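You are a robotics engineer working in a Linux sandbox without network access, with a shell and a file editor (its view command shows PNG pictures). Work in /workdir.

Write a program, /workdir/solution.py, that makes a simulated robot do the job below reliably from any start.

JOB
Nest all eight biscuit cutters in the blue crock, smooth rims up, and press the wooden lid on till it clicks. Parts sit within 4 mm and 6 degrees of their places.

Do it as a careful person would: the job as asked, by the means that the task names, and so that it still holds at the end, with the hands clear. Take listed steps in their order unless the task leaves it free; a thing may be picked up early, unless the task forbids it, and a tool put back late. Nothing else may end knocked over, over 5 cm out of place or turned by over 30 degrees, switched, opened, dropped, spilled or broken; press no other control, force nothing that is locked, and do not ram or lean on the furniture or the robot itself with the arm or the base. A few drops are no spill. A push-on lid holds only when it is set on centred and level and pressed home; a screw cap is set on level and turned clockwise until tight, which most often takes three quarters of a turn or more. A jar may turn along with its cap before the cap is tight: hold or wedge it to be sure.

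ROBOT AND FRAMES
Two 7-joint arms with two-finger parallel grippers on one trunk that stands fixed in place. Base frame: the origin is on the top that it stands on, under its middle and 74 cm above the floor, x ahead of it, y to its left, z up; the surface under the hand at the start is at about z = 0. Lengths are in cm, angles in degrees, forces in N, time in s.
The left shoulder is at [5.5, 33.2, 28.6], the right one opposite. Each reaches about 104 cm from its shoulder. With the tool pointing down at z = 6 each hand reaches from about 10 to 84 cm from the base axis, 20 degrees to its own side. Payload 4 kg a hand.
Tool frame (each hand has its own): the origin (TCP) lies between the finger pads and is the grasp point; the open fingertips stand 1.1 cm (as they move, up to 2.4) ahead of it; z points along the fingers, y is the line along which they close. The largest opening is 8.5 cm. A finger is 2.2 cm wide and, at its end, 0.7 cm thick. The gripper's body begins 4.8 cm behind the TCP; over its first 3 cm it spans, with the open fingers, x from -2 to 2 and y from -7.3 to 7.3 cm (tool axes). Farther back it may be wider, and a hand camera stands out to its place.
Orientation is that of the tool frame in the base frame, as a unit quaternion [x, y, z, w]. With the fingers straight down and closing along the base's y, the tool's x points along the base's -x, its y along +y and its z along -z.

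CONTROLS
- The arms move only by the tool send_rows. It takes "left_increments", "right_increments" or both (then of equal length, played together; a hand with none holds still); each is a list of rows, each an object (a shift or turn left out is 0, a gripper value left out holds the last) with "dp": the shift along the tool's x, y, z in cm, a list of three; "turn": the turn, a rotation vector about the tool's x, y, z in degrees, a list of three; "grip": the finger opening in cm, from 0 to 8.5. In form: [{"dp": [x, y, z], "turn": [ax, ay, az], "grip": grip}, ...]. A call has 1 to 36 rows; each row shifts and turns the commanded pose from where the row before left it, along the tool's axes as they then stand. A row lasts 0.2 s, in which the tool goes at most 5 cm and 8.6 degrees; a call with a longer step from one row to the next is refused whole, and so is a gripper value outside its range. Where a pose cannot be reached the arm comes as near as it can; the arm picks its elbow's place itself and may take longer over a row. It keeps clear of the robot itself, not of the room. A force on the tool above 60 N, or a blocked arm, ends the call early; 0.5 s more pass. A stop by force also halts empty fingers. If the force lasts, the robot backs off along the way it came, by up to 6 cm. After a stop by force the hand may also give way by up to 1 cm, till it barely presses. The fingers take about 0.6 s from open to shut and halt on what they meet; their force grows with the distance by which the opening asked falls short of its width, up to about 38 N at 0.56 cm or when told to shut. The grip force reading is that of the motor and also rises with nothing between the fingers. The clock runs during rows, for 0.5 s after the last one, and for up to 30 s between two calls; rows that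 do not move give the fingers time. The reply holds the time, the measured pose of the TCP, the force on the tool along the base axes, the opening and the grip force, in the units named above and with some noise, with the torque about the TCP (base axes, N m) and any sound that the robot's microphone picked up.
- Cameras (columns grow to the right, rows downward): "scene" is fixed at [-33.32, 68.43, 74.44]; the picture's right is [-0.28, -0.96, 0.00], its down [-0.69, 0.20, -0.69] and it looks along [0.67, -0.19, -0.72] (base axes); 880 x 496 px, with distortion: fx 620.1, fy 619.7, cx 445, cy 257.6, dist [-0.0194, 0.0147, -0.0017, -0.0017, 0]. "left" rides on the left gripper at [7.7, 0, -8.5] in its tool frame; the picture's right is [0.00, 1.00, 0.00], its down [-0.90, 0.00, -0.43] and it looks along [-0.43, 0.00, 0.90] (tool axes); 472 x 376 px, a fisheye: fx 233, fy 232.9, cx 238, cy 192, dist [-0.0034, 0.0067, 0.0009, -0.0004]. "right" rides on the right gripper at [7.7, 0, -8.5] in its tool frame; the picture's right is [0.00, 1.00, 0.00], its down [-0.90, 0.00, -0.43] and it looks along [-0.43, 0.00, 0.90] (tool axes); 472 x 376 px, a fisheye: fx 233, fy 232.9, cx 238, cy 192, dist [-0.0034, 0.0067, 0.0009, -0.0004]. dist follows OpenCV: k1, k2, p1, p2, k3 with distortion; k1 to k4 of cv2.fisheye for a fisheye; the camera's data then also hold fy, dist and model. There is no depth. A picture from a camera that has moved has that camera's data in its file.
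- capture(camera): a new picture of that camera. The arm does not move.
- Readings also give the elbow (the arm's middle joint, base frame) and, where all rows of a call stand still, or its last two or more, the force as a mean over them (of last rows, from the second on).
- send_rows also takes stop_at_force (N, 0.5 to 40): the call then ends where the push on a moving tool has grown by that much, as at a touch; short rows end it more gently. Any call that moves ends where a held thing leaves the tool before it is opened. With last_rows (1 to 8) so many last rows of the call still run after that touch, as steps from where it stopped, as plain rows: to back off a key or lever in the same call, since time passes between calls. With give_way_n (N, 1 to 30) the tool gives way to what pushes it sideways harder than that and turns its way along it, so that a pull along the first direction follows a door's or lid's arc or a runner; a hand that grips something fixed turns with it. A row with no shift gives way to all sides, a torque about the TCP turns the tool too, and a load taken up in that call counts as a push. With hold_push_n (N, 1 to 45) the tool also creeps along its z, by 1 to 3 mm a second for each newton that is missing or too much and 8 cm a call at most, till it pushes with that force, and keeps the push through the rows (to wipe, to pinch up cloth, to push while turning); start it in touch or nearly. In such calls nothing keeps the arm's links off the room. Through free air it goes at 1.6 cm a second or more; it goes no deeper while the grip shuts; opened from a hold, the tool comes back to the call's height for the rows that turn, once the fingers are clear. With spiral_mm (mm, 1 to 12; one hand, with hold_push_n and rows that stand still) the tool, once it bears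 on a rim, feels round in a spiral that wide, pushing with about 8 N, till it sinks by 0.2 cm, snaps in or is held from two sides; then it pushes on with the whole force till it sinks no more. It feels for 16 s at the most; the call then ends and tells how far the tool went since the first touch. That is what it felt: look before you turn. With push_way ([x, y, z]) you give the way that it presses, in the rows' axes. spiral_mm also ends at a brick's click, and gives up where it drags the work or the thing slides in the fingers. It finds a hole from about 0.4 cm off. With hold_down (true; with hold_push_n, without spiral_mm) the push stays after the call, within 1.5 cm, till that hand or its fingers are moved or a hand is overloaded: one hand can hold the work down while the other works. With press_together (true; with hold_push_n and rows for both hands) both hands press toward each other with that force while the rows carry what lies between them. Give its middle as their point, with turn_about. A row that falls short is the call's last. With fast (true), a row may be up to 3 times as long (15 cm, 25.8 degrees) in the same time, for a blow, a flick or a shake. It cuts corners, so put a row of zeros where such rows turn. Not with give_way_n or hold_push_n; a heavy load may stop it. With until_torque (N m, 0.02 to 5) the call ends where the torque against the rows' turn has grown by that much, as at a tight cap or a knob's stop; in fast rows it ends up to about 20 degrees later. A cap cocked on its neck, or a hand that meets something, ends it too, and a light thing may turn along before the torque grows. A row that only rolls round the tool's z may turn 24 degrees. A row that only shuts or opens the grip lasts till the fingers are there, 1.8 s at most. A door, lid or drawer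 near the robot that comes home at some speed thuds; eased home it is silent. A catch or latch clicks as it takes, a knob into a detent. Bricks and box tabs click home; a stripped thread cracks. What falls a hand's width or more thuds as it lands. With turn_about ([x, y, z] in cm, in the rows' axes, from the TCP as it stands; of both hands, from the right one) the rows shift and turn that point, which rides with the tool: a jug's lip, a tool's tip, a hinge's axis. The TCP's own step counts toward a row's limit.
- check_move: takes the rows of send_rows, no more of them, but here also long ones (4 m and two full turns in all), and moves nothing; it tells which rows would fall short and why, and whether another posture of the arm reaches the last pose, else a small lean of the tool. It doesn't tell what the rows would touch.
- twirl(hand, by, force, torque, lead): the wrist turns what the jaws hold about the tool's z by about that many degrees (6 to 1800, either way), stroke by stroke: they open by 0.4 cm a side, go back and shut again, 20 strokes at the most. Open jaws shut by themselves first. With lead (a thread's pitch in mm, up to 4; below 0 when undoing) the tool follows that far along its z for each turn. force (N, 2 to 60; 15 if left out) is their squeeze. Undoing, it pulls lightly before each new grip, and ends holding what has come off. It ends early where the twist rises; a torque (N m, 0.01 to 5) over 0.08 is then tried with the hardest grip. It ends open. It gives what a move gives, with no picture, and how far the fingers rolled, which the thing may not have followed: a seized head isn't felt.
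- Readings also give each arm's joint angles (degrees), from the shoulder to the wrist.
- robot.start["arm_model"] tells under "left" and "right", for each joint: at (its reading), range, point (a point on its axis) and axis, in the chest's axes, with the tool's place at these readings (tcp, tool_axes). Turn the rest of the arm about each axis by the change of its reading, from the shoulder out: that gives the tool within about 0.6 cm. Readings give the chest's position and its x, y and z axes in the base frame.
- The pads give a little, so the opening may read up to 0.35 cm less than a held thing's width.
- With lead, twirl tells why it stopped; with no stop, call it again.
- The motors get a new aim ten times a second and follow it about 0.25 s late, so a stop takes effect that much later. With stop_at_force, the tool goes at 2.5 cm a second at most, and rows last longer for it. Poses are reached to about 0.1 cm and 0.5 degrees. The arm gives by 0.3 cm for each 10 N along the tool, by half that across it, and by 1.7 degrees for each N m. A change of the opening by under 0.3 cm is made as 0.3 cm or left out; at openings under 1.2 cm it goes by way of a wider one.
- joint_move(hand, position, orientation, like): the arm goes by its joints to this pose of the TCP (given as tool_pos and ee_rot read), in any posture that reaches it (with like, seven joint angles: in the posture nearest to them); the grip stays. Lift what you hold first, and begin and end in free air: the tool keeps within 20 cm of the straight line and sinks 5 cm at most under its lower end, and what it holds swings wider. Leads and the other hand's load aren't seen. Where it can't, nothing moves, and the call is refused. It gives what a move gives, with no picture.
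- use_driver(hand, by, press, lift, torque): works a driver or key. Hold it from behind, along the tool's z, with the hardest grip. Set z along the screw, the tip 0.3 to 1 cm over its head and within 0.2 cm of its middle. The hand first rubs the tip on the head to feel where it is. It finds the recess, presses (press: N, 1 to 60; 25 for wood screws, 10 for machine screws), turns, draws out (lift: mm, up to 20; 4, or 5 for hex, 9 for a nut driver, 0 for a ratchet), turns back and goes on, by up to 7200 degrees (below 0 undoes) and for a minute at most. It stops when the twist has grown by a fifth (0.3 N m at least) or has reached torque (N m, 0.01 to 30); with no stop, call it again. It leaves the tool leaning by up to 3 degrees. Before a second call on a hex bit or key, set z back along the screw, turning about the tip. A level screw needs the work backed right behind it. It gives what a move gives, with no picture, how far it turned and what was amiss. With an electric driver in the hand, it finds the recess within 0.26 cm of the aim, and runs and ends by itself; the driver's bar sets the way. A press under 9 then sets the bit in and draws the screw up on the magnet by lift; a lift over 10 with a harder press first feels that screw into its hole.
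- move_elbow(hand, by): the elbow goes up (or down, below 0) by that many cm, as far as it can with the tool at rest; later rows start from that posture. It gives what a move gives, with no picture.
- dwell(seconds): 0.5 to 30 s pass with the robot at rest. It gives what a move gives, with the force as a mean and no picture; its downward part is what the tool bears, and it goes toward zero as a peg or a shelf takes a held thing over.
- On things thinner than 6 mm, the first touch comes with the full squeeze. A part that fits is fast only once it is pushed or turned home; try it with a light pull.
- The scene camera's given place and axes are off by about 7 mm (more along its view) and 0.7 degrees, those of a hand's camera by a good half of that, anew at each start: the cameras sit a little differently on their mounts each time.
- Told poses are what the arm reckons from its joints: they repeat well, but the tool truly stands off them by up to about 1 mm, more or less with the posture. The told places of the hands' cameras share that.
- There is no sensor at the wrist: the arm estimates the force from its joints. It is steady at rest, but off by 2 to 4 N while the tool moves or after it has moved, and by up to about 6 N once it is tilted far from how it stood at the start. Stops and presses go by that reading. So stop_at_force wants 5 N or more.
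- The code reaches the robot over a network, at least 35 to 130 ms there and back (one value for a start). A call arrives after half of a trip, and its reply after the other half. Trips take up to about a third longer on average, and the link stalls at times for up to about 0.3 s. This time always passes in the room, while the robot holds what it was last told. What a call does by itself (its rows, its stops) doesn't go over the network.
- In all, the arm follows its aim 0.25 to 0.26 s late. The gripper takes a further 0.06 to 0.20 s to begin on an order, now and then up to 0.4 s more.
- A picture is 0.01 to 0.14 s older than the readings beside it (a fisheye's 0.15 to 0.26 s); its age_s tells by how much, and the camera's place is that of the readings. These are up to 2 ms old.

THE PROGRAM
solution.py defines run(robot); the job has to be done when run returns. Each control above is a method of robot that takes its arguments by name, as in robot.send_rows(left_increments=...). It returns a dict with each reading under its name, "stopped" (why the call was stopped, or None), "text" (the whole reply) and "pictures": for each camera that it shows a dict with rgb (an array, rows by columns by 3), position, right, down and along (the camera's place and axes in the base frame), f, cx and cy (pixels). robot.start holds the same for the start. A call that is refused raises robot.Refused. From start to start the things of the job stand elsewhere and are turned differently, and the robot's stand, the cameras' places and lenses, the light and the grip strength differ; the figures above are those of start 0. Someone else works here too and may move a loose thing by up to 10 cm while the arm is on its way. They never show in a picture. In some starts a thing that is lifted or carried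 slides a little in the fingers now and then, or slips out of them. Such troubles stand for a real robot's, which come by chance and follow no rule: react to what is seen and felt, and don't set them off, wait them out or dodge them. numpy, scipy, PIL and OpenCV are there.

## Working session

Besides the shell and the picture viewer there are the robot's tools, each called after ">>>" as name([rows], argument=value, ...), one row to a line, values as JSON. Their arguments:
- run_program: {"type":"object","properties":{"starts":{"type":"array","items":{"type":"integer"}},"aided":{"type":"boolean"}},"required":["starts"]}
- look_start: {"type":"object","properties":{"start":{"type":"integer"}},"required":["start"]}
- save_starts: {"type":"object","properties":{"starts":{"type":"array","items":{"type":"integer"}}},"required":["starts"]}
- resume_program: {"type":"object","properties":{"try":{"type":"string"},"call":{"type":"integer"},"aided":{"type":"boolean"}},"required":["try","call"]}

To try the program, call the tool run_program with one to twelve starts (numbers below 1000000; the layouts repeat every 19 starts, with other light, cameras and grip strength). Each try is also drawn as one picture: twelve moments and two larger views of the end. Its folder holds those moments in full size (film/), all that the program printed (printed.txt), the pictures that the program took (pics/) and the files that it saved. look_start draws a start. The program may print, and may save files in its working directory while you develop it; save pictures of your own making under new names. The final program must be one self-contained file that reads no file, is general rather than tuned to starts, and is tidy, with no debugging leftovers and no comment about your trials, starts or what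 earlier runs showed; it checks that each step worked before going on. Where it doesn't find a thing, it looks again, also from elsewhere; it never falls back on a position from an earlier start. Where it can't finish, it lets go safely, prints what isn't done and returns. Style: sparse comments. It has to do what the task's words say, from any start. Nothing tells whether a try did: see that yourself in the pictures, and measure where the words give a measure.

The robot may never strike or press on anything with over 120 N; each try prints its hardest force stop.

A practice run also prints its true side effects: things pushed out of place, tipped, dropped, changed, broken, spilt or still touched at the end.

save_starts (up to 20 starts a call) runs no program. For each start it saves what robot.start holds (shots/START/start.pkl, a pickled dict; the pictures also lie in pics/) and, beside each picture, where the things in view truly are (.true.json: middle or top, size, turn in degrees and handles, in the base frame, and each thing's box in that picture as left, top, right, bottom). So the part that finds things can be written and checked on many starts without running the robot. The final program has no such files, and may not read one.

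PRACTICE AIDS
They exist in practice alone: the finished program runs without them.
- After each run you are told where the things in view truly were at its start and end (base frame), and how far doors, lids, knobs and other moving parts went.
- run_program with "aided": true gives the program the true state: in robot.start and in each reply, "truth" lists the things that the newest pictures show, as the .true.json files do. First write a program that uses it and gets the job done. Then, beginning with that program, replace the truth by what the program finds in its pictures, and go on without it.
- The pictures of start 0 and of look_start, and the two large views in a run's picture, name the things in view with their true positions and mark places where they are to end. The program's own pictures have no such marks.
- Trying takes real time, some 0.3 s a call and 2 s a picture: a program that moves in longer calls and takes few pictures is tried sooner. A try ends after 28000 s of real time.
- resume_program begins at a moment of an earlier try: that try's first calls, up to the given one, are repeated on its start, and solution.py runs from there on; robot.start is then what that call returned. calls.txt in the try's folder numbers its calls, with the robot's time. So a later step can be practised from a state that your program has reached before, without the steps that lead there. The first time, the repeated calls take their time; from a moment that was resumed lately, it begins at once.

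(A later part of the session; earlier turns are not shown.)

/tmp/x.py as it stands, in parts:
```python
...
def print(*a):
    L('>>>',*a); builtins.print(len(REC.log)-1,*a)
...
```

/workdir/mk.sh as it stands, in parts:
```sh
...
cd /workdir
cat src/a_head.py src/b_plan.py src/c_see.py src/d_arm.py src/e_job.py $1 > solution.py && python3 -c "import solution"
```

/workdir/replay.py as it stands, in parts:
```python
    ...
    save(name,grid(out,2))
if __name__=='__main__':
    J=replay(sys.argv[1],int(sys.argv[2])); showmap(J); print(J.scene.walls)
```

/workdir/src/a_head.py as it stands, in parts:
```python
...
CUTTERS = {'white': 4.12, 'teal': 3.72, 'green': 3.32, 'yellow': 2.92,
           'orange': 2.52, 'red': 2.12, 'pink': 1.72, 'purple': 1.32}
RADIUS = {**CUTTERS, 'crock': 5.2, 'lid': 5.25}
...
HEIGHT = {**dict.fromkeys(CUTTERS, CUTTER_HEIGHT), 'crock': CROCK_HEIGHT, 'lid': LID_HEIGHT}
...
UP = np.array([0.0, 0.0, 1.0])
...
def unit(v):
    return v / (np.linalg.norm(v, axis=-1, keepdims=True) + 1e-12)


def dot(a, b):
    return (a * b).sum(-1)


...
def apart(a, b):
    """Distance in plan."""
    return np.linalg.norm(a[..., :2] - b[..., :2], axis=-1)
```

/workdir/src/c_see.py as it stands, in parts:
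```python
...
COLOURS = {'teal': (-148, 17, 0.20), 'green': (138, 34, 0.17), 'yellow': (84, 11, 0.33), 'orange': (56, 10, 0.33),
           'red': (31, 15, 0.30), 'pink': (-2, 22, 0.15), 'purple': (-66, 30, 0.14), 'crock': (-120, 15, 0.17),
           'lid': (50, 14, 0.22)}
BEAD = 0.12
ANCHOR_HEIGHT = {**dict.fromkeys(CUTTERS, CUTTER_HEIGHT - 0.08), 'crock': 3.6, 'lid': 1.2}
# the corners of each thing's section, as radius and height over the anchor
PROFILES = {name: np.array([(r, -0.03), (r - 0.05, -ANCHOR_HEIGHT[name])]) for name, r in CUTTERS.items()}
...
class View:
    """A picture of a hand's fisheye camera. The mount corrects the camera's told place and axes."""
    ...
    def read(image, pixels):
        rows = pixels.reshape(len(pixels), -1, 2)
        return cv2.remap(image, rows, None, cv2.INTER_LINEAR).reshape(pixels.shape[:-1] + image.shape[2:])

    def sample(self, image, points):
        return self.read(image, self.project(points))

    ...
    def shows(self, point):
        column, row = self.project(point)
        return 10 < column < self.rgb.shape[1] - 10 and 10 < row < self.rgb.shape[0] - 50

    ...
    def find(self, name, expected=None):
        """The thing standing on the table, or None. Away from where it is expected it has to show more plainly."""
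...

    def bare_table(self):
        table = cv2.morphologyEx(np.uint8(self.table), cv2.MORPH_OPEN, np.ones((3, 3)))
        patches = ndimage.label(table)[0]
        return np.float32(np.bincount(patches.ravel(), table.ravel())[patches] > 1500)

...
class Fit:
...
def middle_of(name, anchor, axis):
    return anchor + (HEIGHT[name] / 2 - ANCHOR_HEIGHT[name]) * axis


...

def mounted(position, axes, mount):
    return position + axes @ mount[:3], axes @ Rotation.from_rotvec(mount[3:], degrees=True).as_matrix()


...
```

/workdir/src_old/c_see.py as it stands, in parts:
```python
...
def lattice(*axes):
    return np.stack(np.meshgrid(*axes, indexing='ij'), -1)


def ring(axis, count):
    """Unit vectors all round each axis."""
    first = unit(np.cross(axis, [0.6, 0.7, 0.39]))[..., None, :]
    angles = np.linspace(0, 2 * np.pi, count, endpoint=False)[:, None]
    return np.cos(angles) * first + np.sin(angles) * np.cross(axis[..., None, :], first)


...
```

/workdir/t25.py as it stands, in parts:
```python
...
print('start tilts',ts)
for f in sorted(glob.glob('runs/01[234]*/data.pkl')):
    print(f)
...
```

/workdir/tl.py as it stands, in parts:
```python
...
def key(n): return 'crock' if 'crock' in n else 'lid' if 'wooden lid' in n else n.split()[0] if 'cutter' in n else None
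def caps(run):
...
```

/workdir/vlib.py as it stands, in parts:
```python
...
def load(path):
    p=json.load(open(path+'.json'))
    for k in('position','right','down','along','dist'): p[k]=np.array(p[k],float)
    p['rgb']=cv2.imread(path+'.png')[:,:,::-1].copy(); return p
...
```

View /tmp/a.png

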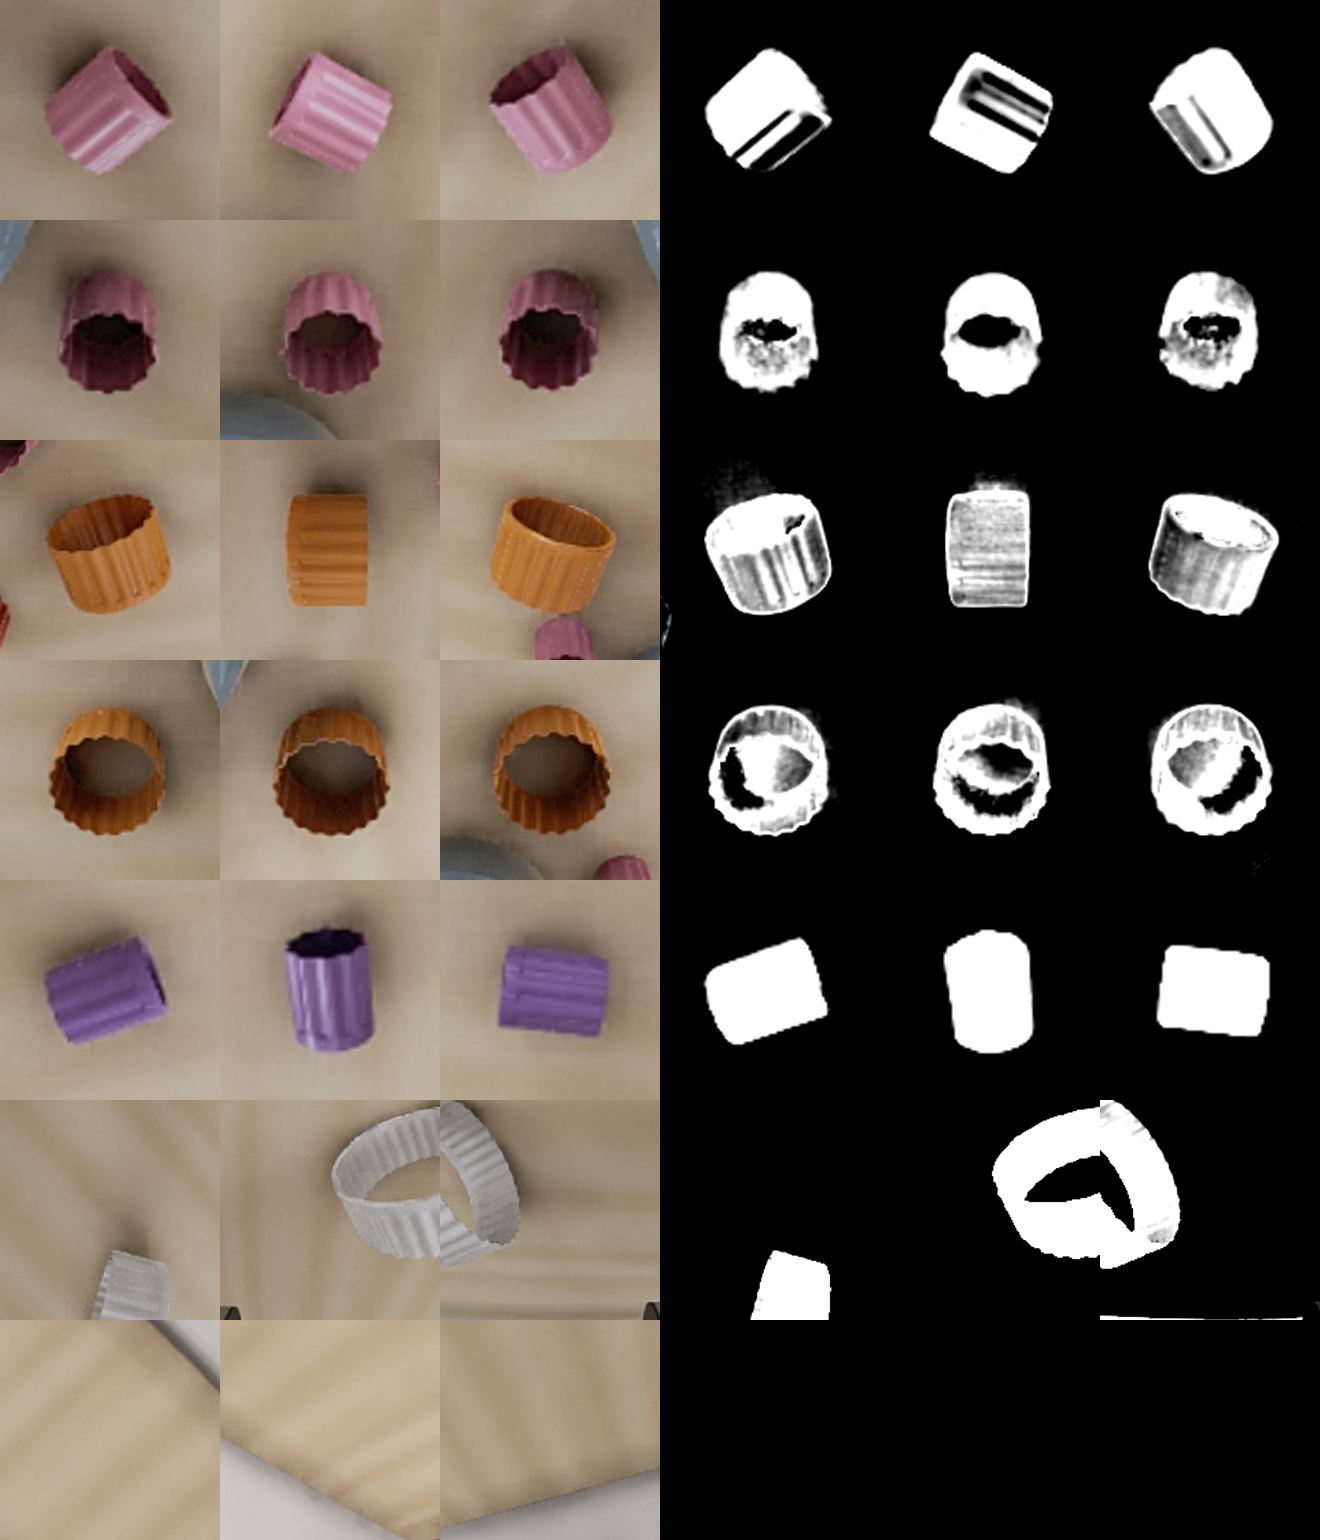

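```bash
cd /workdir; python3 - <<'E'
s=open('src/c_see.py').read()
s=s.replace('''    def bare_table(self):
''','''    def blobs(self, name, places):
        """The connected parts of this grid of places that have the thing's colour, as arrays of places."""
        mask = np.uint8(self.sample(self.like[name], places) > 0.3)
        for operation in (cv2.MORPH_CLOSE, cv2.MORPH_OPEN):
            mask = cv2.morphologyEx(mask, operation, np.ones((3, 3)))
        labels, count = ndimage.label(mask)
        return [places[labels == label + 1] for label in range(count)]

    def patches(self, name, walls):
        """The middles of the patches on the table that have the thing's colour and about its size."""
        cell = 0.15
        places = lattice(np.arange(-2, walls[0], cell), np.arange(-35, walls[1], cell), [2.0])[:, :, 0]
        found = []
        for blob in self.blobs(name, places):
            middle, radius = cv2.minEnclosingCircle(np.float32(blob[:, :2]))
            if (len(blob) * cell ** 2 > 1.5 * RADIUS[name] and 0.7 * RADIUS[name] < radius < 1.5 * RADIUS[name] + 2.5
                    and apart(np.array(middle), self.position) < 1.3 * self.position[2]):
                found.append(np.array([*middle, 2.0]))
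        return sorted(found, key=lambda middle: apart(middle, self.position))

    def outline(self, name, point):
        """The normals of planes through the camera that touch the thing's patch at this point all round."""
        ray = point - self.position
        outward = ring(unit(ray), 36)
        places = point + lattice(*[np.arange(-12, 12, 0.07)] * 2) @ outward[[0, 9]]
        blobs = self.blobs(name, places)
        if not blobs:
            return np.empty((0, 3))
        blob = max(blobs, key=lambda blob: np.exp(-dot(blob - point, blob - point) / (RADIUS[name] + 2) ** 2).sum())
        reach = ((blob - point) @ outward.T).max(0)
        return unit(outward - np.outer(reach, ray) / (ray @ ray))

    def waviness(self, name, end, axis):
        """How much the flutes show along the visible part of the cutter's rim at this end."""
        outward = ring(axis, int(2 * np.pi * RADIUS[name] / 0.1))
        rim = end + (RADIUS[name] - 0.1) * outward
        shade = np.log(self.sample(self.rgb, rim) + 10)
        waves = np.linalg.norm(np.subtract(*(ndimage.gaussian_filter1d(shade, s, 0, mode='wrap') for s in (1, 3))), axis=-1)
        eye = unit(self.position - rim)
        return waves[(dot(eye, outward) > 0.3) | (eye @ axis > 0.3)]

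    def bare_table(self):
''')
s=s.replace('''def mounted(position, axes, mount):
''','''def locate(name, views, patch):
    """How the thing lies, by its outlines in these views of a patch; None if they are not the thing's."""
    outlines = [view.outline(name, patch) for view in views]
    if sum(len(outline) > 0 for outline in outlines) < 2:
        return None
    normals = np.vstack(outlines)
    offsets = np.concatenate([outline @ view.position for outline, view in zip(outlines, views)])

    def gaps(x):
        along = normals @ unit(x[3:])
        corners = np.stack([np.sqrt(1.0001 - along ** 2), along], 1) @ PROFILES[name].T
        return np.append(normals @ x[:3] + corners.max(1) - offsets, x[3:] @ x[3:] - 1)

    starts = [UP] + (list(unit(ring(UP, 8)[:4] + 0.2 * UP)) if name in CUTTERS else [])
    tries = [least_squares(gaps, [*patch, *axis], loss='soft_l1', f_scale=0.2) for axis in starts]
    tries = [least_squares(gaps, result.x, loss='cauchy', f_scale=0.08) for result in tries]
    best = min(tries, key=lambda result: result.cost)
    anchor, axis = best.x[:3], unit(best.x[3:])
    locate.info = best.fun
    if name in CUTTERS:
        ends = [(anchor + 0.08 * axis, axis), (anchor - ANCHOR_HEIGHT[name] * axis, -axis)]
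        waves = [np.concatenate([view.waviness(name, *end) for view in views]) for end in ends]
        locate.waves = waves
        if waves[0].mean() > waves[1].mean():
            anchor, axis = ends[1][0] + 0.08 * axis, -axis
    support = np.array([view.support(name, anchor[None], axis, 1.5)[0, :, -1] for view in views])
    return Fit(anchor, axis, float(support.mean()), float((abs(best.fun) < 0.15).mean()))


def mounted(position, axes, mount):
''')
open('src/c_see.py','w').write(s)
E
cat > t26.py <<'E'
from tl import *
import glob
ims=[];rng=np.random.default_rng(0)
for f in sorted(glob.glob('runs/01[234]*/data.pkl')):
    for i,d in enumerate(pickle.load(open(f,'rb'))):
        name=d['name']; c=np.array(d['truth']['centre']); tilt=d['truth']['tilt']
        vs=[View(p,d['mount'],d['gain']) for p in d['pics']]; far=View(d['far'],d['mount'],d['gain'])
        t0=time.time(); ps=far.patches(name,d['walls']); t1=time.time()
        near=min(ps,key=lambda p:apart(p,c)) if ps else None
        patch=near if near is not None and apart(near,c)<4 else np.array([*c[:2],2.])
        fit=locate(name,vs,patch)
        if fit is None: print(f[5:-9],i,name,d['tag'],'NONE'); continue
        ax=d['axis'] if tilt==90 else np.array([0,0,np.cos(np.radians(tilt))])
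        ang=np.degrees(np.arccos(np.clip(fit.axis@ax,-1,1)))
        print(f'{f[5:-9]:12s}{i:3d} {name:7s}{tilt:4d} np {len(ps)} d {99 if near is None else apart(near,c):4.1f}',middle_of(name,fit.anchor,fit.axis)-c,fit.axis,'ang %3.0f s %.2f c %.2f'%(ang,fit.score,fit.cover),'w',np.array(sorted(w.mean() for w in locate.waves))*100,np.array([np.median(w) for w in locate.waves])*100,'t %.1f %.1f'%(t1-t0,time.time()-t1))
E
python3 t26.py
```

```text
012_start3    0 yellow    0 np 1 d  0.1 [ 0.07 -0.04  0.32] [-0.07 -0.06  1.  ] ang   5 s 0.48 c 0.78 w [4.63 5.82] [4.98 3.51] t 0.0 0.1
012_start3    1 red       0 np 3 d  0.1 [-0.02 -0.04  0.36] [ 0.   -0.03  1.  ] ang   2 s 0.45 c 0.99 w [ 4.48 13.33] [ 3.48 12.42] t 0.0 0.1
012_start3    2 red       0 np 2 d  0.3 [-0.01 -0.09  0.33] [ 0.04 -0.01  1.  ] ang   2 s 0.51 c 1.00 w [ 4.93 17.89] [ 3.48 17.84] t 0.0 0.1
012_start3    3 red      90 np 3 d  0.2 [-0.12 -0.03  0.28] [-1.    0.    0.04] ang   2 s 0.37 c 0.97 w [5.14 8.56] [3.53 5.88] t 0.0 0.1
012_start3    4 purple    0 np 1 d  0.1 [-0.07 -0.06  0.26] [0.05 0.01 1.  ] ang   3 s 0.49 c 0.96 w [ 3.87 10.75] [2.83 9.13] t 0.0 0.1
012_start3    5 purple   90 np 1 d  0.1 [ 0.01 -0.12  0.22] [ 0.79 -0.61  0.06] ang   4 s 0.43 c 0.98 w [5.8 9.2] [3.66 7.47] t 0.0 0.1
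012_start3    6 purple  180 np 1 d  0.1 [-0.01 -0.05 -0.08] [-0.03 -0.04 -1.  ] ang   3 s 0.01 c 0.96 w [ 2.92 22.84] [16.63  2.63] t 0.0 0.1
012_start3    7 orange    0 np 3 d  0.1 [-0.03  0.    0.25] [-0.04 -0.04  1.  ] ang   3 s 0.45 c 0.82 w [3.61 7.01] [2.91 6.87] t 0.0 0.1
012_start3    8 orange   90 np 3 d  0.1 [-0.   -0.08  0.11] [ 0.86 -0.51  0.01] ang   1 s 0.22 c 0.83 w [4.07 8.79] [5.95 3.04] t 0.0 0.1
012_start3    9 orange  180 np 3 d  0.1 [0.14 0.   0.17] [ 0.05  0.01 -1.  ] ang   3 s 0.06 c 0.83 w [ 2.66 15.05] [11.92  2.65] t 0.0 0.1
012_start7    0 white     0 np 2 d  0.1 [-0.08 -0.07  0.26] [-0.03 -0.01  1.  ] ang   2 s 0.60 c 0.89 w [ 3.32 13.29] [ 2.35 12.5 ] t 0.0 0.1
012_start7    1 white    90 np 2 d  4.9 [ 0.64 -1.91  0.12] [0.97 0.25 0.03] ang 173 s 0.39 c 0.68 w [5.99 6.05] [2.49 3.96] t 0.0 0.1
012_start7    2 red       0 np 2 d  0.1 [-0.07 -0.    0.36] [ 0.14 -0.06  0.99] ang   8 s 0.51 c 0.83 w [8.54 8.97] [5.16 8.91] t 0.0 0.1
012_start7    3 orange    0 np 3 d  0.1 [ 0.09 -0.05  0.09] [0.02 0.   1.  ] ang   1 s 0.48 c 0.71 w [ 4.75 11.05] [3.66 8.39] t 0.0 0.1
014_start12   0 orange    0 np 3 d  0.0 [0.16 0.03 0.18] [-0.04 -0.05  1.  ] ang   4 s 0.52 c 0.97 w [3.74 9.52] [2.58 8.29] t 0.0 0.1
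014_start12   1 orange   90 np 3 d  0.4 [0.06 0.01 0.11] [-0.9   0.43 -0.05] ang   4 s 0.20 c 0.92 w [ 4.05 11.43] [2.75 8.08] t 0.0 0.1
014_start12   2 orange  180 np 3 d  0.0 [0.16 0.09 0.06] [ 0.09  0.05 -0.99] ang   6 s 0.06 c 0.82 w [ 3.45 16.81] [11.75  2.63] t 0.0 0.1
014_start12   3 purple    0 np 1 d  0.3 [ 0.08 -0.08  0.22] [0.05 0.03 1.  ] ang   3 s 0.53 c 0.92 w [ 3.84 14.32] [ 2.72 12.94] t 0.0 0.1
014_start12 4 purple side NONE
014_start12   5 pink      0 np 1 d  0.1 [ 0.01 -0.04  0.24] [0.06 0.03 1.  ] ang   4 s 0.43 c 0.96 w [3.27 9.61] [2.01 6.96] t 0.0 0.1
014_start12   6 pink      0 np 1 d 15.8 [15.44 -1.57  0.32] [-0.99  0.03 -0.1 ] ang  96 s 0.49 c 0.64 w [ 7.17 10.29] [4.41 4.33] t 0.0 0.5
014_start16   0 pink      0 np 2 d  0.2 [-0.01  0.05  0.23] [0.04 0.04 1.  ] ang   3 s 0.46 c 0.99 w [ 3.63 10.74] [2.38 9.27] t 0.0 0.1
014_start16   1 pink     90 np 1 d  0.6 [0.08 0.06 0.02] [ 0.49 -0.87  0.06] ang   4 s 0.29 c 0.81 w [ 3.44 12.9 ] [2.63 8.12] t 0.0 0.1
014_start16   2 pink    180 np 1 d  0.2 [-0.01  0.01 -0.01] [ 0.01 -0.03 -1.  ] ang   2 s 0.06 c 1.00 w [ 4.73 19.57] [15.14  3.44] t 0.0 0.1
014_start16   3 orange    0 np 3 d  0.2 [ 0.04 -0.05  0.33] [-0.06  0.11  0.99] ang   7 s 0.41 c 0.72 w [5.52 9.08] [3.35 8.05] t 0.0 0.1
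014_start16   4 orange   90 np 3 d  0.3 [-0.11  0.13  0.15] [-0.96  0.26  0.08] ang   4 s 0.19 c 0.67 w [ 4.05 10.8 ] [2.9  8.17] t 0.0 0.1
014_start16   5 orange  180 np 3 d  0.2 [0.08 0.13 0.06] [ 0.16  0.   -0.99] ang   9 s 0.07 c 0.81 w [ 3.26 16.56] [ 2.69 10.15] t 0.0 0.1
014_start16   6 purple    0 np 1 d  0.1 [ 0.   -0.05  0.22] [0.05 0.04 1.  ] ang   3 s 0.55 c 0.91 w [ 4.34 14.77] [3.56 8.85] t 0.0 0.1
014_start4    0 orange    0 np 2 d  0.2 [0.08 0.11 0.24] [-0.06 -0.16  0.99] ang  10 s 0.38 c 0.64 w [5.89 7.17] [3.77 6.07] t 0.0 0.1
014_start4    1 orange   90 np 2 d  0.5 [ 0.16 -0.    0.15] [ 0.96 -0.27  0.02] ang   1 s 0.21 c 0.71 w [ 3.22 12.36] [9.53 2.71] t 0.0 0.1
014_start4    2 orange  180 np 2 d  0.1 [0.21 0.   0.06] [ 0.09  0.07 -0.99] ang   7 s 0.08 c 0.77 w [ 4.11 20.67] [15.46  3.14] t 0.0 0.1
014_start4    3 purple    0 np 1 d  0.1 [ 0.01 -0.08  0.23] [0.07 0.14 0.99] ang   9 s 0.40 c 0.72 w [5.58 7.49] [3.13 3.32] t 0.0 0.1
014_start4    4 purple    0 np 0 d 99.0 [15.7  -2.56 -0.23] [ 0.96 -0.27 -0.02] ang  91 s 0.00 c 0.68 w [6.46 8.65] [5.37 3.34] t 0.0 0.1
014_start4    5 pink      0 np 1 d  0.2 [ 0.03 -0.01  0.2 ] [0.03 0.01 1.  ] ang   2 s 0.38 c 0.76 w [ 4.02 12.07] [2.65 9.69] t 0.0 0.1
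014_start6    0 pink      0 np 1 d  0.2 [-0.03  0.06  0.22] [0.03 0.01 1.  ] ang   2 s 0.37 c 0.88 w [3.73 7.03] [2.69 5.46] t 0.0 0.2
014_start6    1 pink     90 np 1 d  0.1 [-0.02  0.09  0.11] [ 0.86 -0.5   0.  ] ang   0 s 0.27 c 0.95 w [3.08 8.46] [5.31 2.11] t 0.0 0.1
014_start6    2 pink    180 np 0 d 99.0 [-0.06  0.06 -0.05] [-0.02 -0.03 -1.  ] ang   2 s 0.10 c 0.98 w [ 4.55 22.94] [18.35  4.19] t 0.0 0.1
014_start6    3 orange    0 np 3 d  0.1 [-0.05  0.05  0.15] [0.   0.03 1.  ] ang   2 s 0.48 c 0.82 w [ 3.57 12.83] [11.68  2.78] t 0.0 0.1
014_start6    4 orange   90 np 4 d  0.0 [0.04 0.07 0.16] [-1.   -0.01 -0.08] ang   4 s 0.14 c 0.79 w [4.19 8.  ] [1.89 5.64] t 0.0 0.1
014_start6    5 orange  180 np 2 d  0.1 [0.07 0.03 0.02] [ 0.08  0.09 -0.99] ang   7 s 0.09 c 0.80 w [ 4.15 22.35] [ 3.29 14.83] t 0.0 0.1
014_start6    6 purple   90 np 2 d  0.1 [-0.01  0.03  0.07] [-0.02 -1.    0.05] ang  87 s 0.41 c 0.98 w [ 4.53 14.62] [ 3.29 11.47] t 0.0 0.1
014_start6    7 white     0 np 3 d  0.3 [0.02 0.03 0.26] [0.01 0.01 1.  ] ang   1 s 0.61 c 0.99 w [ 3.32 11.27] [ 2.54 10.65] t 0.1 0.1
014_start6    8 white     0 np 3 d  7.1 [-4.15 -5.12  2.66] [ 0.49 -0.87 -0.01] ang  91 s 0.27 c 0.88 w [4.4  8.56] [2.08 7.52] t 0.2 0.2
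014_start6    9 teal      0 np 1 d  0.1 [-0.04  0.06  0.14] [-0.01  0.03  1.  ] ang   2 s 0.57 c 0.95 w [ 3.94 20.46] [ 3.14 17.53] t 0.0 0.1
014_start6 10 teal side NONE
014_start9    0 pink      0 np 1 d  0.1 [ 0.04 -0.05  0.27] [0.04 0.03 1.  ] ang   3 s 0.40 c 0.94 w [3.86 6.41] [2.46 5.79] t 0.0 0.1
014_start9    1 pink     90 np 1 d  0.1 [-0.04  0.04  0.11] [-0.78  0.62 -0.01] ang   1 s 0.23 c 1.00 w [5.12 6.95] [2.88 5.33] t 0.0 0.1
014_start9    2 pink    180 np 1 d  0.4 [ 0.02  0.05 -0.12] [-0.05 -0.03 -1.  ] ang   4 s 0.07 c 1.00 w [ 3.56 20.14] [14.07  2.84] t 0.0 0.1
014_start9    3 orange    0 np 3 d  0.2 [0.11 0.11 0.23] [-0.02 -0.17  0.99] ang  10 s 0.44 c 0.81 w [5.54 6.32] [3.63 5.63] t 0.0 0.1
014_start9    4 orange   90 np 3 d  0.4 [ 0.01 -0.04  0.11] [ 0.53 -0.85 -0.05] ang   4 s 0.19 c 0.84 w [ 5.01 15.23] [ 3.26 11.03] t 0.0 0.1
014_start9    5 orange  180 np 3 d  0.4 [0.14 0.15 0.03] [ 0.11  0.06 -0.99] ang   7 s 0.09 c 0.66 w [ 7.72 18.91] [ 3.96 13.73] t 0.0 0.1
014_start9    6 purple    0 np 1 d  0.2 [-0.05  0.01  0.17] [0.09 0.04 0.99] ang   6 s 0.53 c 0.88 w [ 4.64 18.  ] [ 3.43 11.92] t 0.0 0.1
014_start9    7 purple   90 np 3 d  0.1 [-0.05 -0.04  0.05] [ 0.79 -0.61 -0.01] ang   0 s 0.31 c 1.00 w [4.31 7.69] [6.77 3.43] t 0.0 0.1
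014_start9    8 purple  180 np 1 d  0.2 [-0.02  0.04 -0.19] [-0.01 -0.04 -1.  ] ang   2 s 0.01 c 0.98 w [ 4.03 25.92] [17.91  3.8 ] t 0.1 0.1
014_start9    9 white     0 np 4 d  0.2 [-0.01 -0.06  0.28] [0.04 0.   1.  ] ang   2 s 0.71 c 0.97 w [3.25 9.16] [2.48 8.71] t 0.1 0.1
014_start9   10 white    90 np 1 d  1.1 [0.02 0.   0.11] [ 0.15 -0.99 -0.02] ang   2 s 0.37 c 0.94 w [2.4  8.57] [1.8  7.71] t 0.1 0.1
014_start9   11 white   180 np 3 d  0.5 [-0.02 -0.01  0.05] [-0.05  0.   -1.  ] ang   3 s 0.18 c 0.89 w [ 5.45 13.08] [5.75 8.1 ] t 0.0 0.1
014_start9   12 green     0 np 1 d  0.2 [-0.05  0.06  0.24] [-0.03 -0.01 -1.  ] ang 178 s 0.17 c 0.97 w [4.18 4.37] [3.32 3.76] t 0.0 0.1
014_start9   13 green    90 np 1 d  0.8 [-0.03  0.02  0.09] [0.86 0.51 0.04] ang   2 s 0.27 c 0.93 w [3.59 6.97] [3.8  2.83] t 0.0 0.1
014_start9   14 green   180 np 1 d  0.1 [-0.    0.09 -0.01] [ 0.05  0.04 -1.  ] ang   4 s 0.10 c 0.91 w [ 5.6  17.67] [13.53  4.33] t 0.0 0.1
```

```bash
cd /workdir; cat > t27.py <<'E'
from tl import *
import glob
def wav(self,name,end,axis,dr,dz,sig):
    n=int(2*np.pi*RADIUS[name]/0.1); outward=ring(axis,n); rim=end+(RADIUS[name]-dr)*outward-dz*axis
    shade=np.log(self.sample(self.rgb,rim)+10); shade=shade-ndimage.gaussian_filter1d(shade,3,0,mode='wrap')
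    k=round(n/8); z=shade*np.exp(2j*np.pi*k*np.arange(n)/n)[:,None]
    waves=np.linalg.norm(ndimage.gaussian_filter1d(z,sig,0,mode='wrap'),axis=-1)
    eye=unit(self.position-rim)
    return waves[(dot(eye,outward)>0.3)|(eye@axis>0.3)]
S=[]
for f in sorted(glob.glob('runs/01[234]*/data.pkl')):
    for i,d in enumerate(pickle.load(open(f,'rb'))):
        name=d['name']; c=np.array(d['truth']['centre']); tilt=d['truth']['tilt']
        vs=[View(p,d['mount'],d['gain']) for p in d['pics']]
        fit=locate(name,vs,np.array([*c[:2],2.]))
        if fit is None or fit.score==0: continue
        m=middle_of(name,fit.anchor,fit.axis)
        if np.linalg.norm(m-c)>1: ax=d['axis']
        else: ax=d['axis'] if tilt==90 else np.array([0,0,np.cos(np.radians(tilt))])
        if abs(fit.axis@ax)<0.9: continue
        S.append((f[5:-9],i,name,tilt,vs,m-[0,0,0.12],fit.axis*np.sign(fit.axis@ax)))
for dr,dz,sig in itertools.product((0.05,0.12),(0,0.1,0.2),(4,8)):
  for agg in (np.mean,np.median):
    r=[]
    for f,i,name,tilt,vs,m,ax in S:
        w=[agg(np.concatenate([wav(v,name,m+s*1.6*ax,s*ax,dr,dz,sig) for v in vs])) for s in(1,-1)]
        r.append(w[1]/w[0])
    r=np.array(r); T=np.array([abs(s[6][2])<0.5 for s in S]); U=np.array([s[6][2]>0.5 for s in S])
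    print(dr,dz,sig,agg.__name__,'side',np.sort(r[T])[:3],'up',np.sort(r[U])[:3],'down',np.sort(r[~T&~U])[:3])
E
python3 t27.py
```

```text
0.05 0 4 mean side [1.15 1.4  1.69] up [0.56 1.11 1.12] down [6.19 6.65 6.95]
0.05 0 4 median side [1.92 1.96 2.08] up [0.53 0.7  1.24] down [5.05 5.38 5.55]
0.05 0 8 mean side [1.21 1.68 1.82] up [0.49 1.18 1.46] down [6.69 7.09 7.83]
0.05 0 8 median side [1.91 2.07 2.27] up [0.47 1.36 1.43] down [6.34 6.73 7.17]
0.05 0.1 4 mean side [1.27 1.68 1.91] up [0.79 1.13 1.48] down [4.88 5.3  6.21]
0.05 0.1 4 median side [1.76 1.83 1.85] up [0.94 1.28 1.29] down [4.35 5.25 5.36]
0.05 0.1 8 mean side [1.33 1.97 2.02] up [0.83 1.23 1.79] down [5.69 6.39 6.52]
0.05 0.1 8 median side [1.75 1.82 2.07] up [1.09 1.36 2.19] down [4.67 6.6  6.91]
0.05 0.2 4 mean side [1.72 1.82 1.91] up [1.22 1.37 1.37] down [3.76 4.24 4.55]
0.05 0.2 4 median side [1.49 1.73 2.43] up [1.4  1.49 1.51] down [3.74 3.94 4.15]
0.05 0.2 8 mean side [1.82 2.05 2.09] up [1.41 1.42 2.02] down [4.37 4.92 5.04]
0.05 0.2 8 median side [1.7  1.84 2.68] up [1.3  1.99 2.3 ] down [4.47 4.83 5.43]
0.12 0 4 mean side [1.07 1.69 1.71] up [0.82 1.26 1.3 ] down [3.91 4.64 5.62]
0.12 0 4 median side [1.63 1.9  2.  ] up [1.   1.24 1.42] down [4.16 4.77 4.86]
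0.12 0 8 mean side [1.13 1.74 2.16] up [0.77 1.36 1.8 ] down [4.6  5.16 7.33]
0.12 0 8 median side [1.67 1.91 1.99] up [1.02 1.3  1.99] down [5.77 6.67 6.73]
0.12 0.1 4 mean side [1.24 1.5  1.82] up [1.27 1.55 1.6 ] down [3.16 3.51 4.8 ]
0.12 0.1 4 median side [1.69 1.8  1.88] up [1.55 1.6  1.61] down [4.08 4.69 5.67]
0.12 0.1 8 mean side [1.4  1.51 2.11] up [1.43 1.75 2.27] down [3.64 3.92 6.23]
0.12 0.1 8 median side [1.53 1.91 2.02] up [1.6  1.81 2.34] down [5.73 6.4  7.17]
0.12 0.2 4 mean side [1.43 1.72 1.77] up [1.52 1.53 2.01] down [2.59 2.69 3.24]
0.12 0.2 4 median side [1.27 1.58 2.14] up [1.45 1.72 2.12] down [2.41 3.77 3.86]
0.12 0.2 8 mean side [1.5  1.9  2.02] up [1.89 2.12 2.31] down [2.86 3.01 3.89]
0.12 0.2 8 median side [1.6  2.46 2.55] up [2.19 2.23 2.47] down [3.   3.82 4.55]<string>:505: RuntimeWarning: Mean of empty slice.
numpy/_core/_methods.py:144: RuntimeWarning: invalid value encountered in divide
  ret = ret.dtype.type(ret / rcount)
numpy/_core/fromnumeric.py:3860: RuntimeWarning: Mean of empty slice.
  return _methods._mean(a, axis=axis, dtype=dtype,
numpy/_core/_methods.py:144: RuntimeWarning: invalid value encountered in scalar divide
  ret = ret.dtype.type(ret / rcount)
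```

```bash
cd /workdir; python3 - <<'E'
s=open('src/c_see.py').read()
a=s.index('    def waviness('); b=s.index('    def bare_table(')
s=s[:a]+'''    def fluting(self, name, centre, facing):
        """How strongly flutes show along the visible part of a circle on the cutter's wall, near the end that faces so."""
        count = int(2 * np.pi * RADIUS[name] / 0.1)
        outward = ring(facing, count)
        wall = centre + (RADIUS[name] - BEAD) * outward
        shade = np.log(self.sample(self.rgb, wall) + 10)
        shade -= ndimage.gaussian_filter1d(shade, 3, 0, mode='wrap')
        wave = np.exp(2j * np.pi * round(0.1 * count / FLUTE) * np.arange(count) / count)
        strength = np.linalg.norm(ndimage.gaussian_filter1d(shade * wave[:, None], 8, 0, mode='wrap'), axis=-1)
        eye = unit(self.position - wall)
        return strength[(dot(eye, outward) > 0.3) | (eye @ facing > 0.3)]

'''+s[b:]
s=s.replace("BEAD = 0.12\n","BEAD, FLUTE = 0.12, 0.8\n")
s=s.replace("reach = ((blob - point) @ outward.T).max(0)\n","reach = ((blob - point) @ outward.T).max(0) - 0.04\n")
a=s.index("    anchor, axis = best.x[:3], unit(best.x[3:])"); b=s.index('def mounted(')
s=s[:a]+'''    axis, cover = unit(best.x[3:]), (abs(best.fun) < 0.2).mean()
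    middle = middle_of(name, best.x[:3], axis)
    locate.info = cover, None
    if cover < 0.5 or apart(middle, patch) > RADIUS[name] + 4 or not 0.8 < middle[2] < 10:
        return None
    if abs(axis[2]) > 0.97 and abs(middle[2] - HEIGHT[name] / 2) < 0.5:
        axis, middle[2] = np.sign(axis[2]) * UP, HEIGHT[name] / 2
    elif abs(axis[2]) < 0.15 and abs(middle[2] - RADIUS[name]) < 0.5:
        axis, middle[2] = unit(axis * [1, 1, 0]), RADIUS[name]
    if name in CUTTERS:
        ahead, behind = (np.median(np.concatenate([view.fluting(name, middle + 1.4 * end, end) for view in views]))
                         for end in (axis, -axis))
        locate.info = cover, np.array([ahead, behind])
        axis = axis if ahead < behind else -axis
    else:
        axis = axis * np.sign(axis[2] + 1e-9)
    return Fit(middle - middle_of(name, 0, axis), axis, 1.0, cover)


'''+s[b:]
open('src/c_see.py','w').write(s)
E
cat > t26.py <<'E'
from tl import *
import glob
for f in sorted(glob.glob('runs/01[234]*/data.pkl')):
    for i,d in enumerate(pickle.load(open(f,'rb'))):
        name=d['name']; c=np.array(d['truth']['centre']); tilt=d['truth']['tilt']
        vs=[View(p,d['mount'],d['gain']) for p in d['pics']]; far=View(d['far'],d['mount'],d['gain'])
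        patch=np.array([*c[:2],2.])
        fit=locate(name,vs,patch)
        if fit is None: print(f[5:-9],i,name,d['tag'],'NONE',locate.info); continue
        ax=d['axis'] if tilt==90 else np.array([0,0,np.cos(np.radians(tilt))])
        ang=np.degrees(np.arccos(np.clip(fit.axis@ax,-1,1)))
        print(f'{f[5:-9]:12s}{i:3d} {name:7s}{tilt:4d}',middle_of(name,fit.anchor,fit.axis)-c,'ang %3.0f c %.2f'%(ang,fit.cover),'w',100*np.sort(locate.info[1]),end=' ')
        for o in RADIUS:
            if o in(name,'crock'): continue
            for p in far.patches(o,d['walls']):
                if apart(p,c)>5: continue
                g=locate(o,vs,p)
                print('|',o,'%.2f'%locate.info[0],end=' ')
                if g:
                    m=middle_of(o,g.anchor,g.axis); print('FOUND',m-d['all'][o]['centre'],g.axis,None if locate.info[1] is None else 100*locate.info[1],end=' ')
        print()
E
python3 t26.py
```

```text
012_start3    0 yellow    0 [ 0.07 -0.03  0.  ] ang   0 c 0.88 w [2.39 5.14] | orange 0.39 
012_start3    1 red       0 [-0.02 -0.05  0.  ] ang   0 c 0.98 w [ 3.66 13.34] 
012_start3    2 red       0 [-0.   -0.09  0.  ] ang   0 c 1.00 w [ 3.   15.04] 
012_start3    3 red      90 [-0.1  -0.02  0.02] ang   0 c 1.00 w [2.62 6.85] 
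012_start3    4 purple    0 [-0.08 -0.11  0.  ] ang   0 c 0.90 w [2.14 9.24] 
012_start3    5 purple   90 [ 0.   -0.12  0.02] ang   0 c 1.00 w [1.83 8.41] 
012_start3    6 purple  180 [ 0.01 -0.06  0.  ] ang   0 c 0.96 w [ 1.64 15.32] 
012_start3    7 orange    0 [-0.06 -0.01  0.  ] ang   0 c 0.95 w [2.11 7.2 ] | red 0.38 
012_start3    8 orange   90 [-0.01 -0.08  0.02] ang   1 c 0.95 w [2.24 7.68] | lid 0.31 
012_start3    9 orange  180 [0.11 0.01 0.  ] ang   0 c 0.92 w [ 2.5  10.02] | red 0.38 | lid 0.35 
012_start7    0 white     0 [-0.05 -0.04  0.  ] ang   0 c 0.94 w [ 1.38 15.18] 
012_start7    1 white    90 [ 0.63 -1.91  0.02] ang   7 c 0.69 w [1.21 3.65] 
012_start7    2 red       0 [ 0.02 -0.02  0.  ] ang   0 c 0.87 w [ 3.91 16.69] 
012_start7    3 orange    0 [ 0.03 -0.06  0.  ] ang   0 c 0.92 w [ 3.76 11.25] | red 0.43 | lid 0.34 
014_start12   0 orange    0 [0.15 0.01 0.  ] ang   0 c 1.00 w [ 2.17 14.07] 
014_start12   1 orange   90 [0.04 0.03 0.02] ang   2 c 1.00 w [1.46 9.31] 
014_start12   2 orange  180 [0.14 0.07 0.  ] ang   0 c 0.87 w [ 2.85 16.89] | red 0.39 | lid 0.37 
014_start12   3 purple    0 [ 0.04 -0.08  0.  ] ang   0 c 0.93 w [ 1.88 11.69] 
014_start12 4 purple side NONE (np.float64(0.926605504587156), array([0.02, 0.12]))
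014_start12   5 pink      0 [-0.01 -0.02  0.  ] ang   0 c 0.94 w [ 2.09 11.53] 
014_start12 6 pink side NONE (np.float64(0.6986301369863014), None)
014_start16   0 pink      0 [-0.    0.05  0.  ] ang   0 c 0.98 w [ 1.62 10.28] 
014_start16   1 pink     90 [0.06 0.03 0.02] ang   1 c 0.82 w [1.23 6.19] | purple 0.36 
014_start16   2 pink    180 [-0.02  0.02  0.  ] ang   0 c 1.00 w [ 2.45 15.75] | red 0.30 
014_start16   3 orange    0 [ 0.02 -0.01  0.  ] ang   0 c 0.80 w [2.45 7.7 ] | red 0.50 | lid 0.27 
014_start16   4 orange   90 [ 0.06  0.31 -0.54] ang   3 c 0.66 w [2.85 5.82] | lid 0.36 
014_start16   5 orange  180 [0.05 0.11 0.  ] ang   0 c 0.92 w [ 6.74 20.62] | red 0.37 | lid 0.27 
014_start16   6 purple    0 [0.03 0.01 0.  ] ang   0 c 0.85 w [2.12 9.25] 
014_start4    0 orange    0 [0.08 0.1  0.  ] ang   0 c 0.81 w [2.79 8.62] | lid 0.39 
014_start4    1 orange   90 [ 0.13 -0.    0.02] ang   0 c 0.85 w [1.58 8.02] | lid 0.23 
014_start4    2 orange  180 [ 0.19 -0.02  0.  ] ang   0 c 0.88 w [12.86 25.26] | red 0.40 
014_start4    3 purple    0 [ 0.01 -0.1   0.  ] ang   0 c 0.70 w [2.84 9.03] 
014_start4 4 purple side NONE (np.float64(0.6986301369863014), None)
014_start4    5 pink      0 [0.06 0.   0.  ] ang   0 c 0.76 w [ 1.22 11.95] 
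014_start6    0 pink      0 [0.02 0.11 0.  ] ang   0 c 0.84 w [1.86 5.05] 
014_start6    1 pink     90 [-0.03  0.09  0.02] ang   0 c 0.95 w [0.82 8.03] 
014_start6    2 pink    180 [-0.07  0.08  0.  ] ang   0 c 0.97 w [ 4.17 16.21] | red 0.38 
014_start6    3 orange    0 [-0.05  0.04  0.  ] ang   0 c 0.89 w [ 2.32 13.4 ] | lid 0.28 
014_start6    4 orange   90 [0.01 0.07 0.02] ang   0 c 0.90 w [2.4  5.41] 
014_start6    5 orange  180 [0.05 0.02 0.  ] ang   0 c 0.90 w [ 3.98 17.47] | red 0.39 | lid 0.36 
014_start6    6 purple   90 [0.01 0.11 0.02] ang  90 c 0.95 w [1.2  6.55] 
014_start6    7 white     0 [0.04 0.04 0.  ] ang   0 c 0.98 w [1.45 8.9 ] 
014_start6    8 white     0 [-4.16 -5.14  2.52] ang  90 c 0.88 w [0.9  4.93] 
014_start6    9 teal      0 [-0.05  0.07  0.  ] ang   0 c 0.94 w [ 1.82 16.32] 
014_start6 10 teal side NONE (np.float64(0.944954128440367), array([0.02, 0.16]))
014_start9    0 pink      0 [ 0.07 -0.1   0.  ] ang   0 c 0.90 w [1.84 6.65] 
014_start9    1 pink     90 [-0.05  0.04  0.02] ang   0 c 1.00 w [1.93 6.58] 
014_start9    2 pink    180 [0.02 0.04 0.  ] ang   0 c 1.00 w [ 2.76 17.96] | red 0.27 
014_start9    3 orange    0 [0.12 0.09 0.  ] ang   0 c 0.92 w [2.15 7.69] | red 0.30 
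014_start9    4 orange   90 [ 0.02 -0.06  0.02] ang   2 c 0.93 w [ 2.2  13.93] 
014_start9    5 orange  180 [0.09 0.1  0.  ] ang   0 c 0.81 w [14.22 20.8 ] | red 0.39 
014_start9    6 purple    0 [-0.08  0.09  0.  ] ang   0 c 0.85 w [ 2.23 11.78] 
014_start9    7 purple   90 [ 0.02 -0.09  0.02] ang   0 c 1.00 w [2.79 7.17] 
014_start9    8 purple  180 [-0.03  0.05  0.  ] ang   0 c 0.99 w [ 6.68 25.64] 
014_start9    9 white     0 [ 0.01 -0.05  0.  ] ang   0 c 1.00 w [1.37 7.99] 
014_start9   10 white    90 [ 0.04 -0.03  0.02] ang   1 c 1.00 w [0.61 4.79] 
014_start9   11 white   180 [-0.06 -0.02  0.  ] ang   0 c 0.90 w [12.23   nan] 
014_start9   12 green     0 [-0.05  0.05  0.  ] ang 180 c 1.00 w [2.44  nan] | yellow 0.43 
014_start9   13 green    90 [-0.05  0.    0.02] ang   1 c 1.00 w [1.72 4.76] 
014_start9   14 green   180 [0.01 0.08 0.  ] ang   0 c 0.99 w [ 3.97 22.39] 
numpy/_core/fromnumeric.py:3860: RuntimeWarning: Mean of empty slice.
  return _methods._mean(a, axis=axis, dtype=dtype,
numpy/_core/_methods.py:144: RuntimeWarning: invalid value encountered in scalar divide
  ret = ret.dtype.type(ret / rcount)
```

```bash
cd /workdir; cat > t28.py <<'E'
from tl import *
import glob
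P={}
for f in sorted(glob.glob('runs/01[234]*/data.pkl')):
    for i,d in enumerate(pickle.load(open(f,'rb'))):
        name=d['name']; c=np.array(d['truth']['centre']); tilt=d['truth']['tilt']
        if name=='white' or (d['tag']=='side')!=(tilt==90): continue
        ax=d['axis'] if tilt==90 else UP
        for p in d['pics']:
            v=View(p,d['mount'],d['gain']); o=ring(ax,48); pts=np.concatenate([c+(RADIUS[name]-0.15)*o+z*ax for z in(-1,0,1)])
            eye=unit(v.position-pts); pts=pts[abs(dot(eye,np.tile(o,(3,1))))>0.35]
            if not len(pts): continue
            sm=cv2.GaussianBlur(v.rgb,(0,0),0.7); rgb=v.sample(sm,pts); r,g,b_=np.log(rgb+10).T
            a,b=(r-g)/2**.5,(r+g-2*b_)/6**.5
            P.setdefault(name,[]).append(np.stack([np.degrees(np.arctan2(b-.1,a-.04)),np.hypot(a-.04,b-.1),rgb.max(1)],1))
for n,x in P.items():
    x=np.vstack(x); print(n,COLOURS[n])
    for lo,hi in((0,40),(40,70),(70,100),(100,130),(130,160),(160,190),(190,300)):
        y=x[(x[:,2]>=lo)&(x[:,2]<hi)]
        if len(y)>10: print('   ',lo,len(y),np.percentile(y[:,0],[3,50,97]).round(),np.percentile(y[:,1],[3,50,97]))
E
python3 t28.py
```

```text
yellow (84, 11, 0.33)
    0 51 [54. 68. 75.] [0.41 0.66 0.94]
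    40 61 [75. 78. 82.] [0.75 0.97 1.3 ]
    70 27 [81. 83. 85.] [0.9  1.25 1.4 ]
    160 11 [84. 85. 86.] [0.75 0.92 1.  ]
red (31, 15, 0.3)
    0 157 [21. 33. 47.] [0.26 0.58 0.94]
    40 64 [27. 35. 46.] [0.57 0.94 1.22]
    70 29 [32. 42. 49.] [0.59 0.81 1.21]
    100 18 [36. 39. 42.] [0.7  0.87 1.  ]
    160 11 [-113. -112.   -9.] [0.1  0.11 0.48]
purple (-66, 30, 0.14)
    0 802 [-89. -58.  15.] [0.08 0.31 0.67]
    40 336 [-68. -57. -25.] [0.21 0.49 0.73]
    70 282 [-69. -65. -45.] [0.26 0.54 0.61]
    100 217 [-72. -68. -63.] [0.41 0.55 0.62]
    130 124 [-76. -70. -65.] [0.42 0.53 0.58]
    160 82 [-79. -72. -66.] [0.39 0.49 0.56]
    190 23 [-83. -80. -75.] [0.32 0.35 0.41]
orange (56, 10, 0.33)
    0 597 [29. 41. 52.] [0.45 0.76 0.96]
    40 999 [42. 53. 62.] [0.69 1.01 1.23]
    70 542 [51. 61. 66.] [0.75 1.15 1.38]
    100 377 [54. 65. 68.] [0.65 1.13 1.36]
    130 623 [61. 66. 69.] [0.72 1.05 1.32]
    160 441 [60. 66. 70.] [0.58 1.01 1.25]
    190 531 [56. 67. 71.] [0.34 0.85 1.13]
pink (-2, 22, 0.15)
    0 585 [ 7. 18. 33.] [0.23 0.54 0.72]
    40 456 [ 0. 10. 27.] [0.38 0.56 0.75]
    70 210 [-3.  6. 27.] [0.34 0.43 0.63]
    100 271 [-9.  1. 19.] [0.32 0.38 0.45]
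    130 335 [-23.  -6.   5.] [0.22 0.37 0.42]
    160 306 [-44. -15.  -2.] [0.16 0.31 0.38]
    190 197 [-58. -28. -10.] [0.18 0.27 0.34]
teal (-148, 17, 0.2)
    0 66 [-174. -156. -128.] [0.17 0.55 0.8 ]
    40 74 [-160. -152. -148.] [0.26 0.6  0.85]
green (138, 34, 0.17)
    0 231 [ 95. 133. 168.] [0.07 0.49 0.79]
    40 120 [117. 136. 142.] [0.56 0.71 0.86]
    70 164 [132. 143. 156.] [0.4  0.6  0.72]
    100 125 [139. 145. 157.] [0.4  0.56 0.62]
    130 12 [152. 163. 170.] [0.3  0.36 0.46]
```

```bash
cd /workdir; nproc; free -g | head -2; cat > reg.py <<'E'
from tl import *
import glob,multiprocessing as mp,collections
cv2.setNumThreads(1)
def one(run):
    out=[]
    try: C=caps(run)
    except Exception as e: return out
    for c in C[::3]:
        if not c['T'] or np.isscalar(c['gain']) or not c['mount'].any(): continue
        v=View(c['pic'],c['mount'],c['gain']); tilts={key(t['name']):t['tilt'] for t in c['truth']}
        for n in RADIUS:
            a=c['T'].get(n)
            standing=a is not None and abs(a[2]-ANCHOR_HEIGHT[n])<0.1 and tilts[n]==0
            if a is not None and not standing: continue
            f=v.find(n)
            easy=standing and v.shows(a) and apart(a,v.position)<1.0*(v.position[2]-3)
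            out.append((run,c['i'],n,easy,None if f is None else (99 if a is None else apart(f.anchor,a)),f and f.score))
    return out
if __name__=='__main__':
    runs=[r[5:] for r in sorted(glob.glob('runs/0*')) if r[5:8] in sys.argv[1].split(',')]
    with mp.Pool(4) as p: R=sum(p.map(one,runs),[])
    for n in RADIUS:
        r=[x for x in R if x[2]==n]; e=[x for x in r if x[3]]; ok=[x for x in e if x[4] is not None]
        print(n,'easy',len(e),'found',len(ok),'err',np.percentile([x[4] for x in ok],[50,95,100]),'score',np.percentile([x[5] for x in ok],[5,50]),'false',[(x[0],x[1],round(x[4],1)) for x in r if x[4] is not None and x[4]>1][:4])
E
time python3 reg.py 008,009,010
```

```text
2
               total        used        free      shared  buff/cache   available
Mem:               3           0           3           0           0           3
white easy 16 found 16 err [0.09 0.18 0.21] score [0.72 0.75] false []
teal easy 37 found 33 err [0.09 0.22 0.28] score [0.52 0.58] false []
green easy 31 found 18 err [0.07 0.23 0.23] score [0.51 0.55] false []
yellow easy 32 found 25 err [0.09 0.2  0.22] score [0.54 0.61] false []
orange easy 73 found 55 err [0.05 0.14 0.17] score [0.51 0.6 ] false []
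red easy 116 found 95 err [0.06 0.15 0.21] score [0.56 0.61] false []
pink easy 50 found 33 err [0.1  0.17 0.2 ] score [0.52 0.61] false []
purple easy 84 found 68 err [0.06 0.16 0.22] score [0.53 0.6 ] false []
crock easy 155 found 127 err [0.1  0.19 0.32] score [0.44 0.52] false []
lid easy 60 found 48 err [0.04 0.1  0.14] score [0.5  0.59] false []
real	0m55.043s
user	1m46.803s
sys	0m1.757s
```

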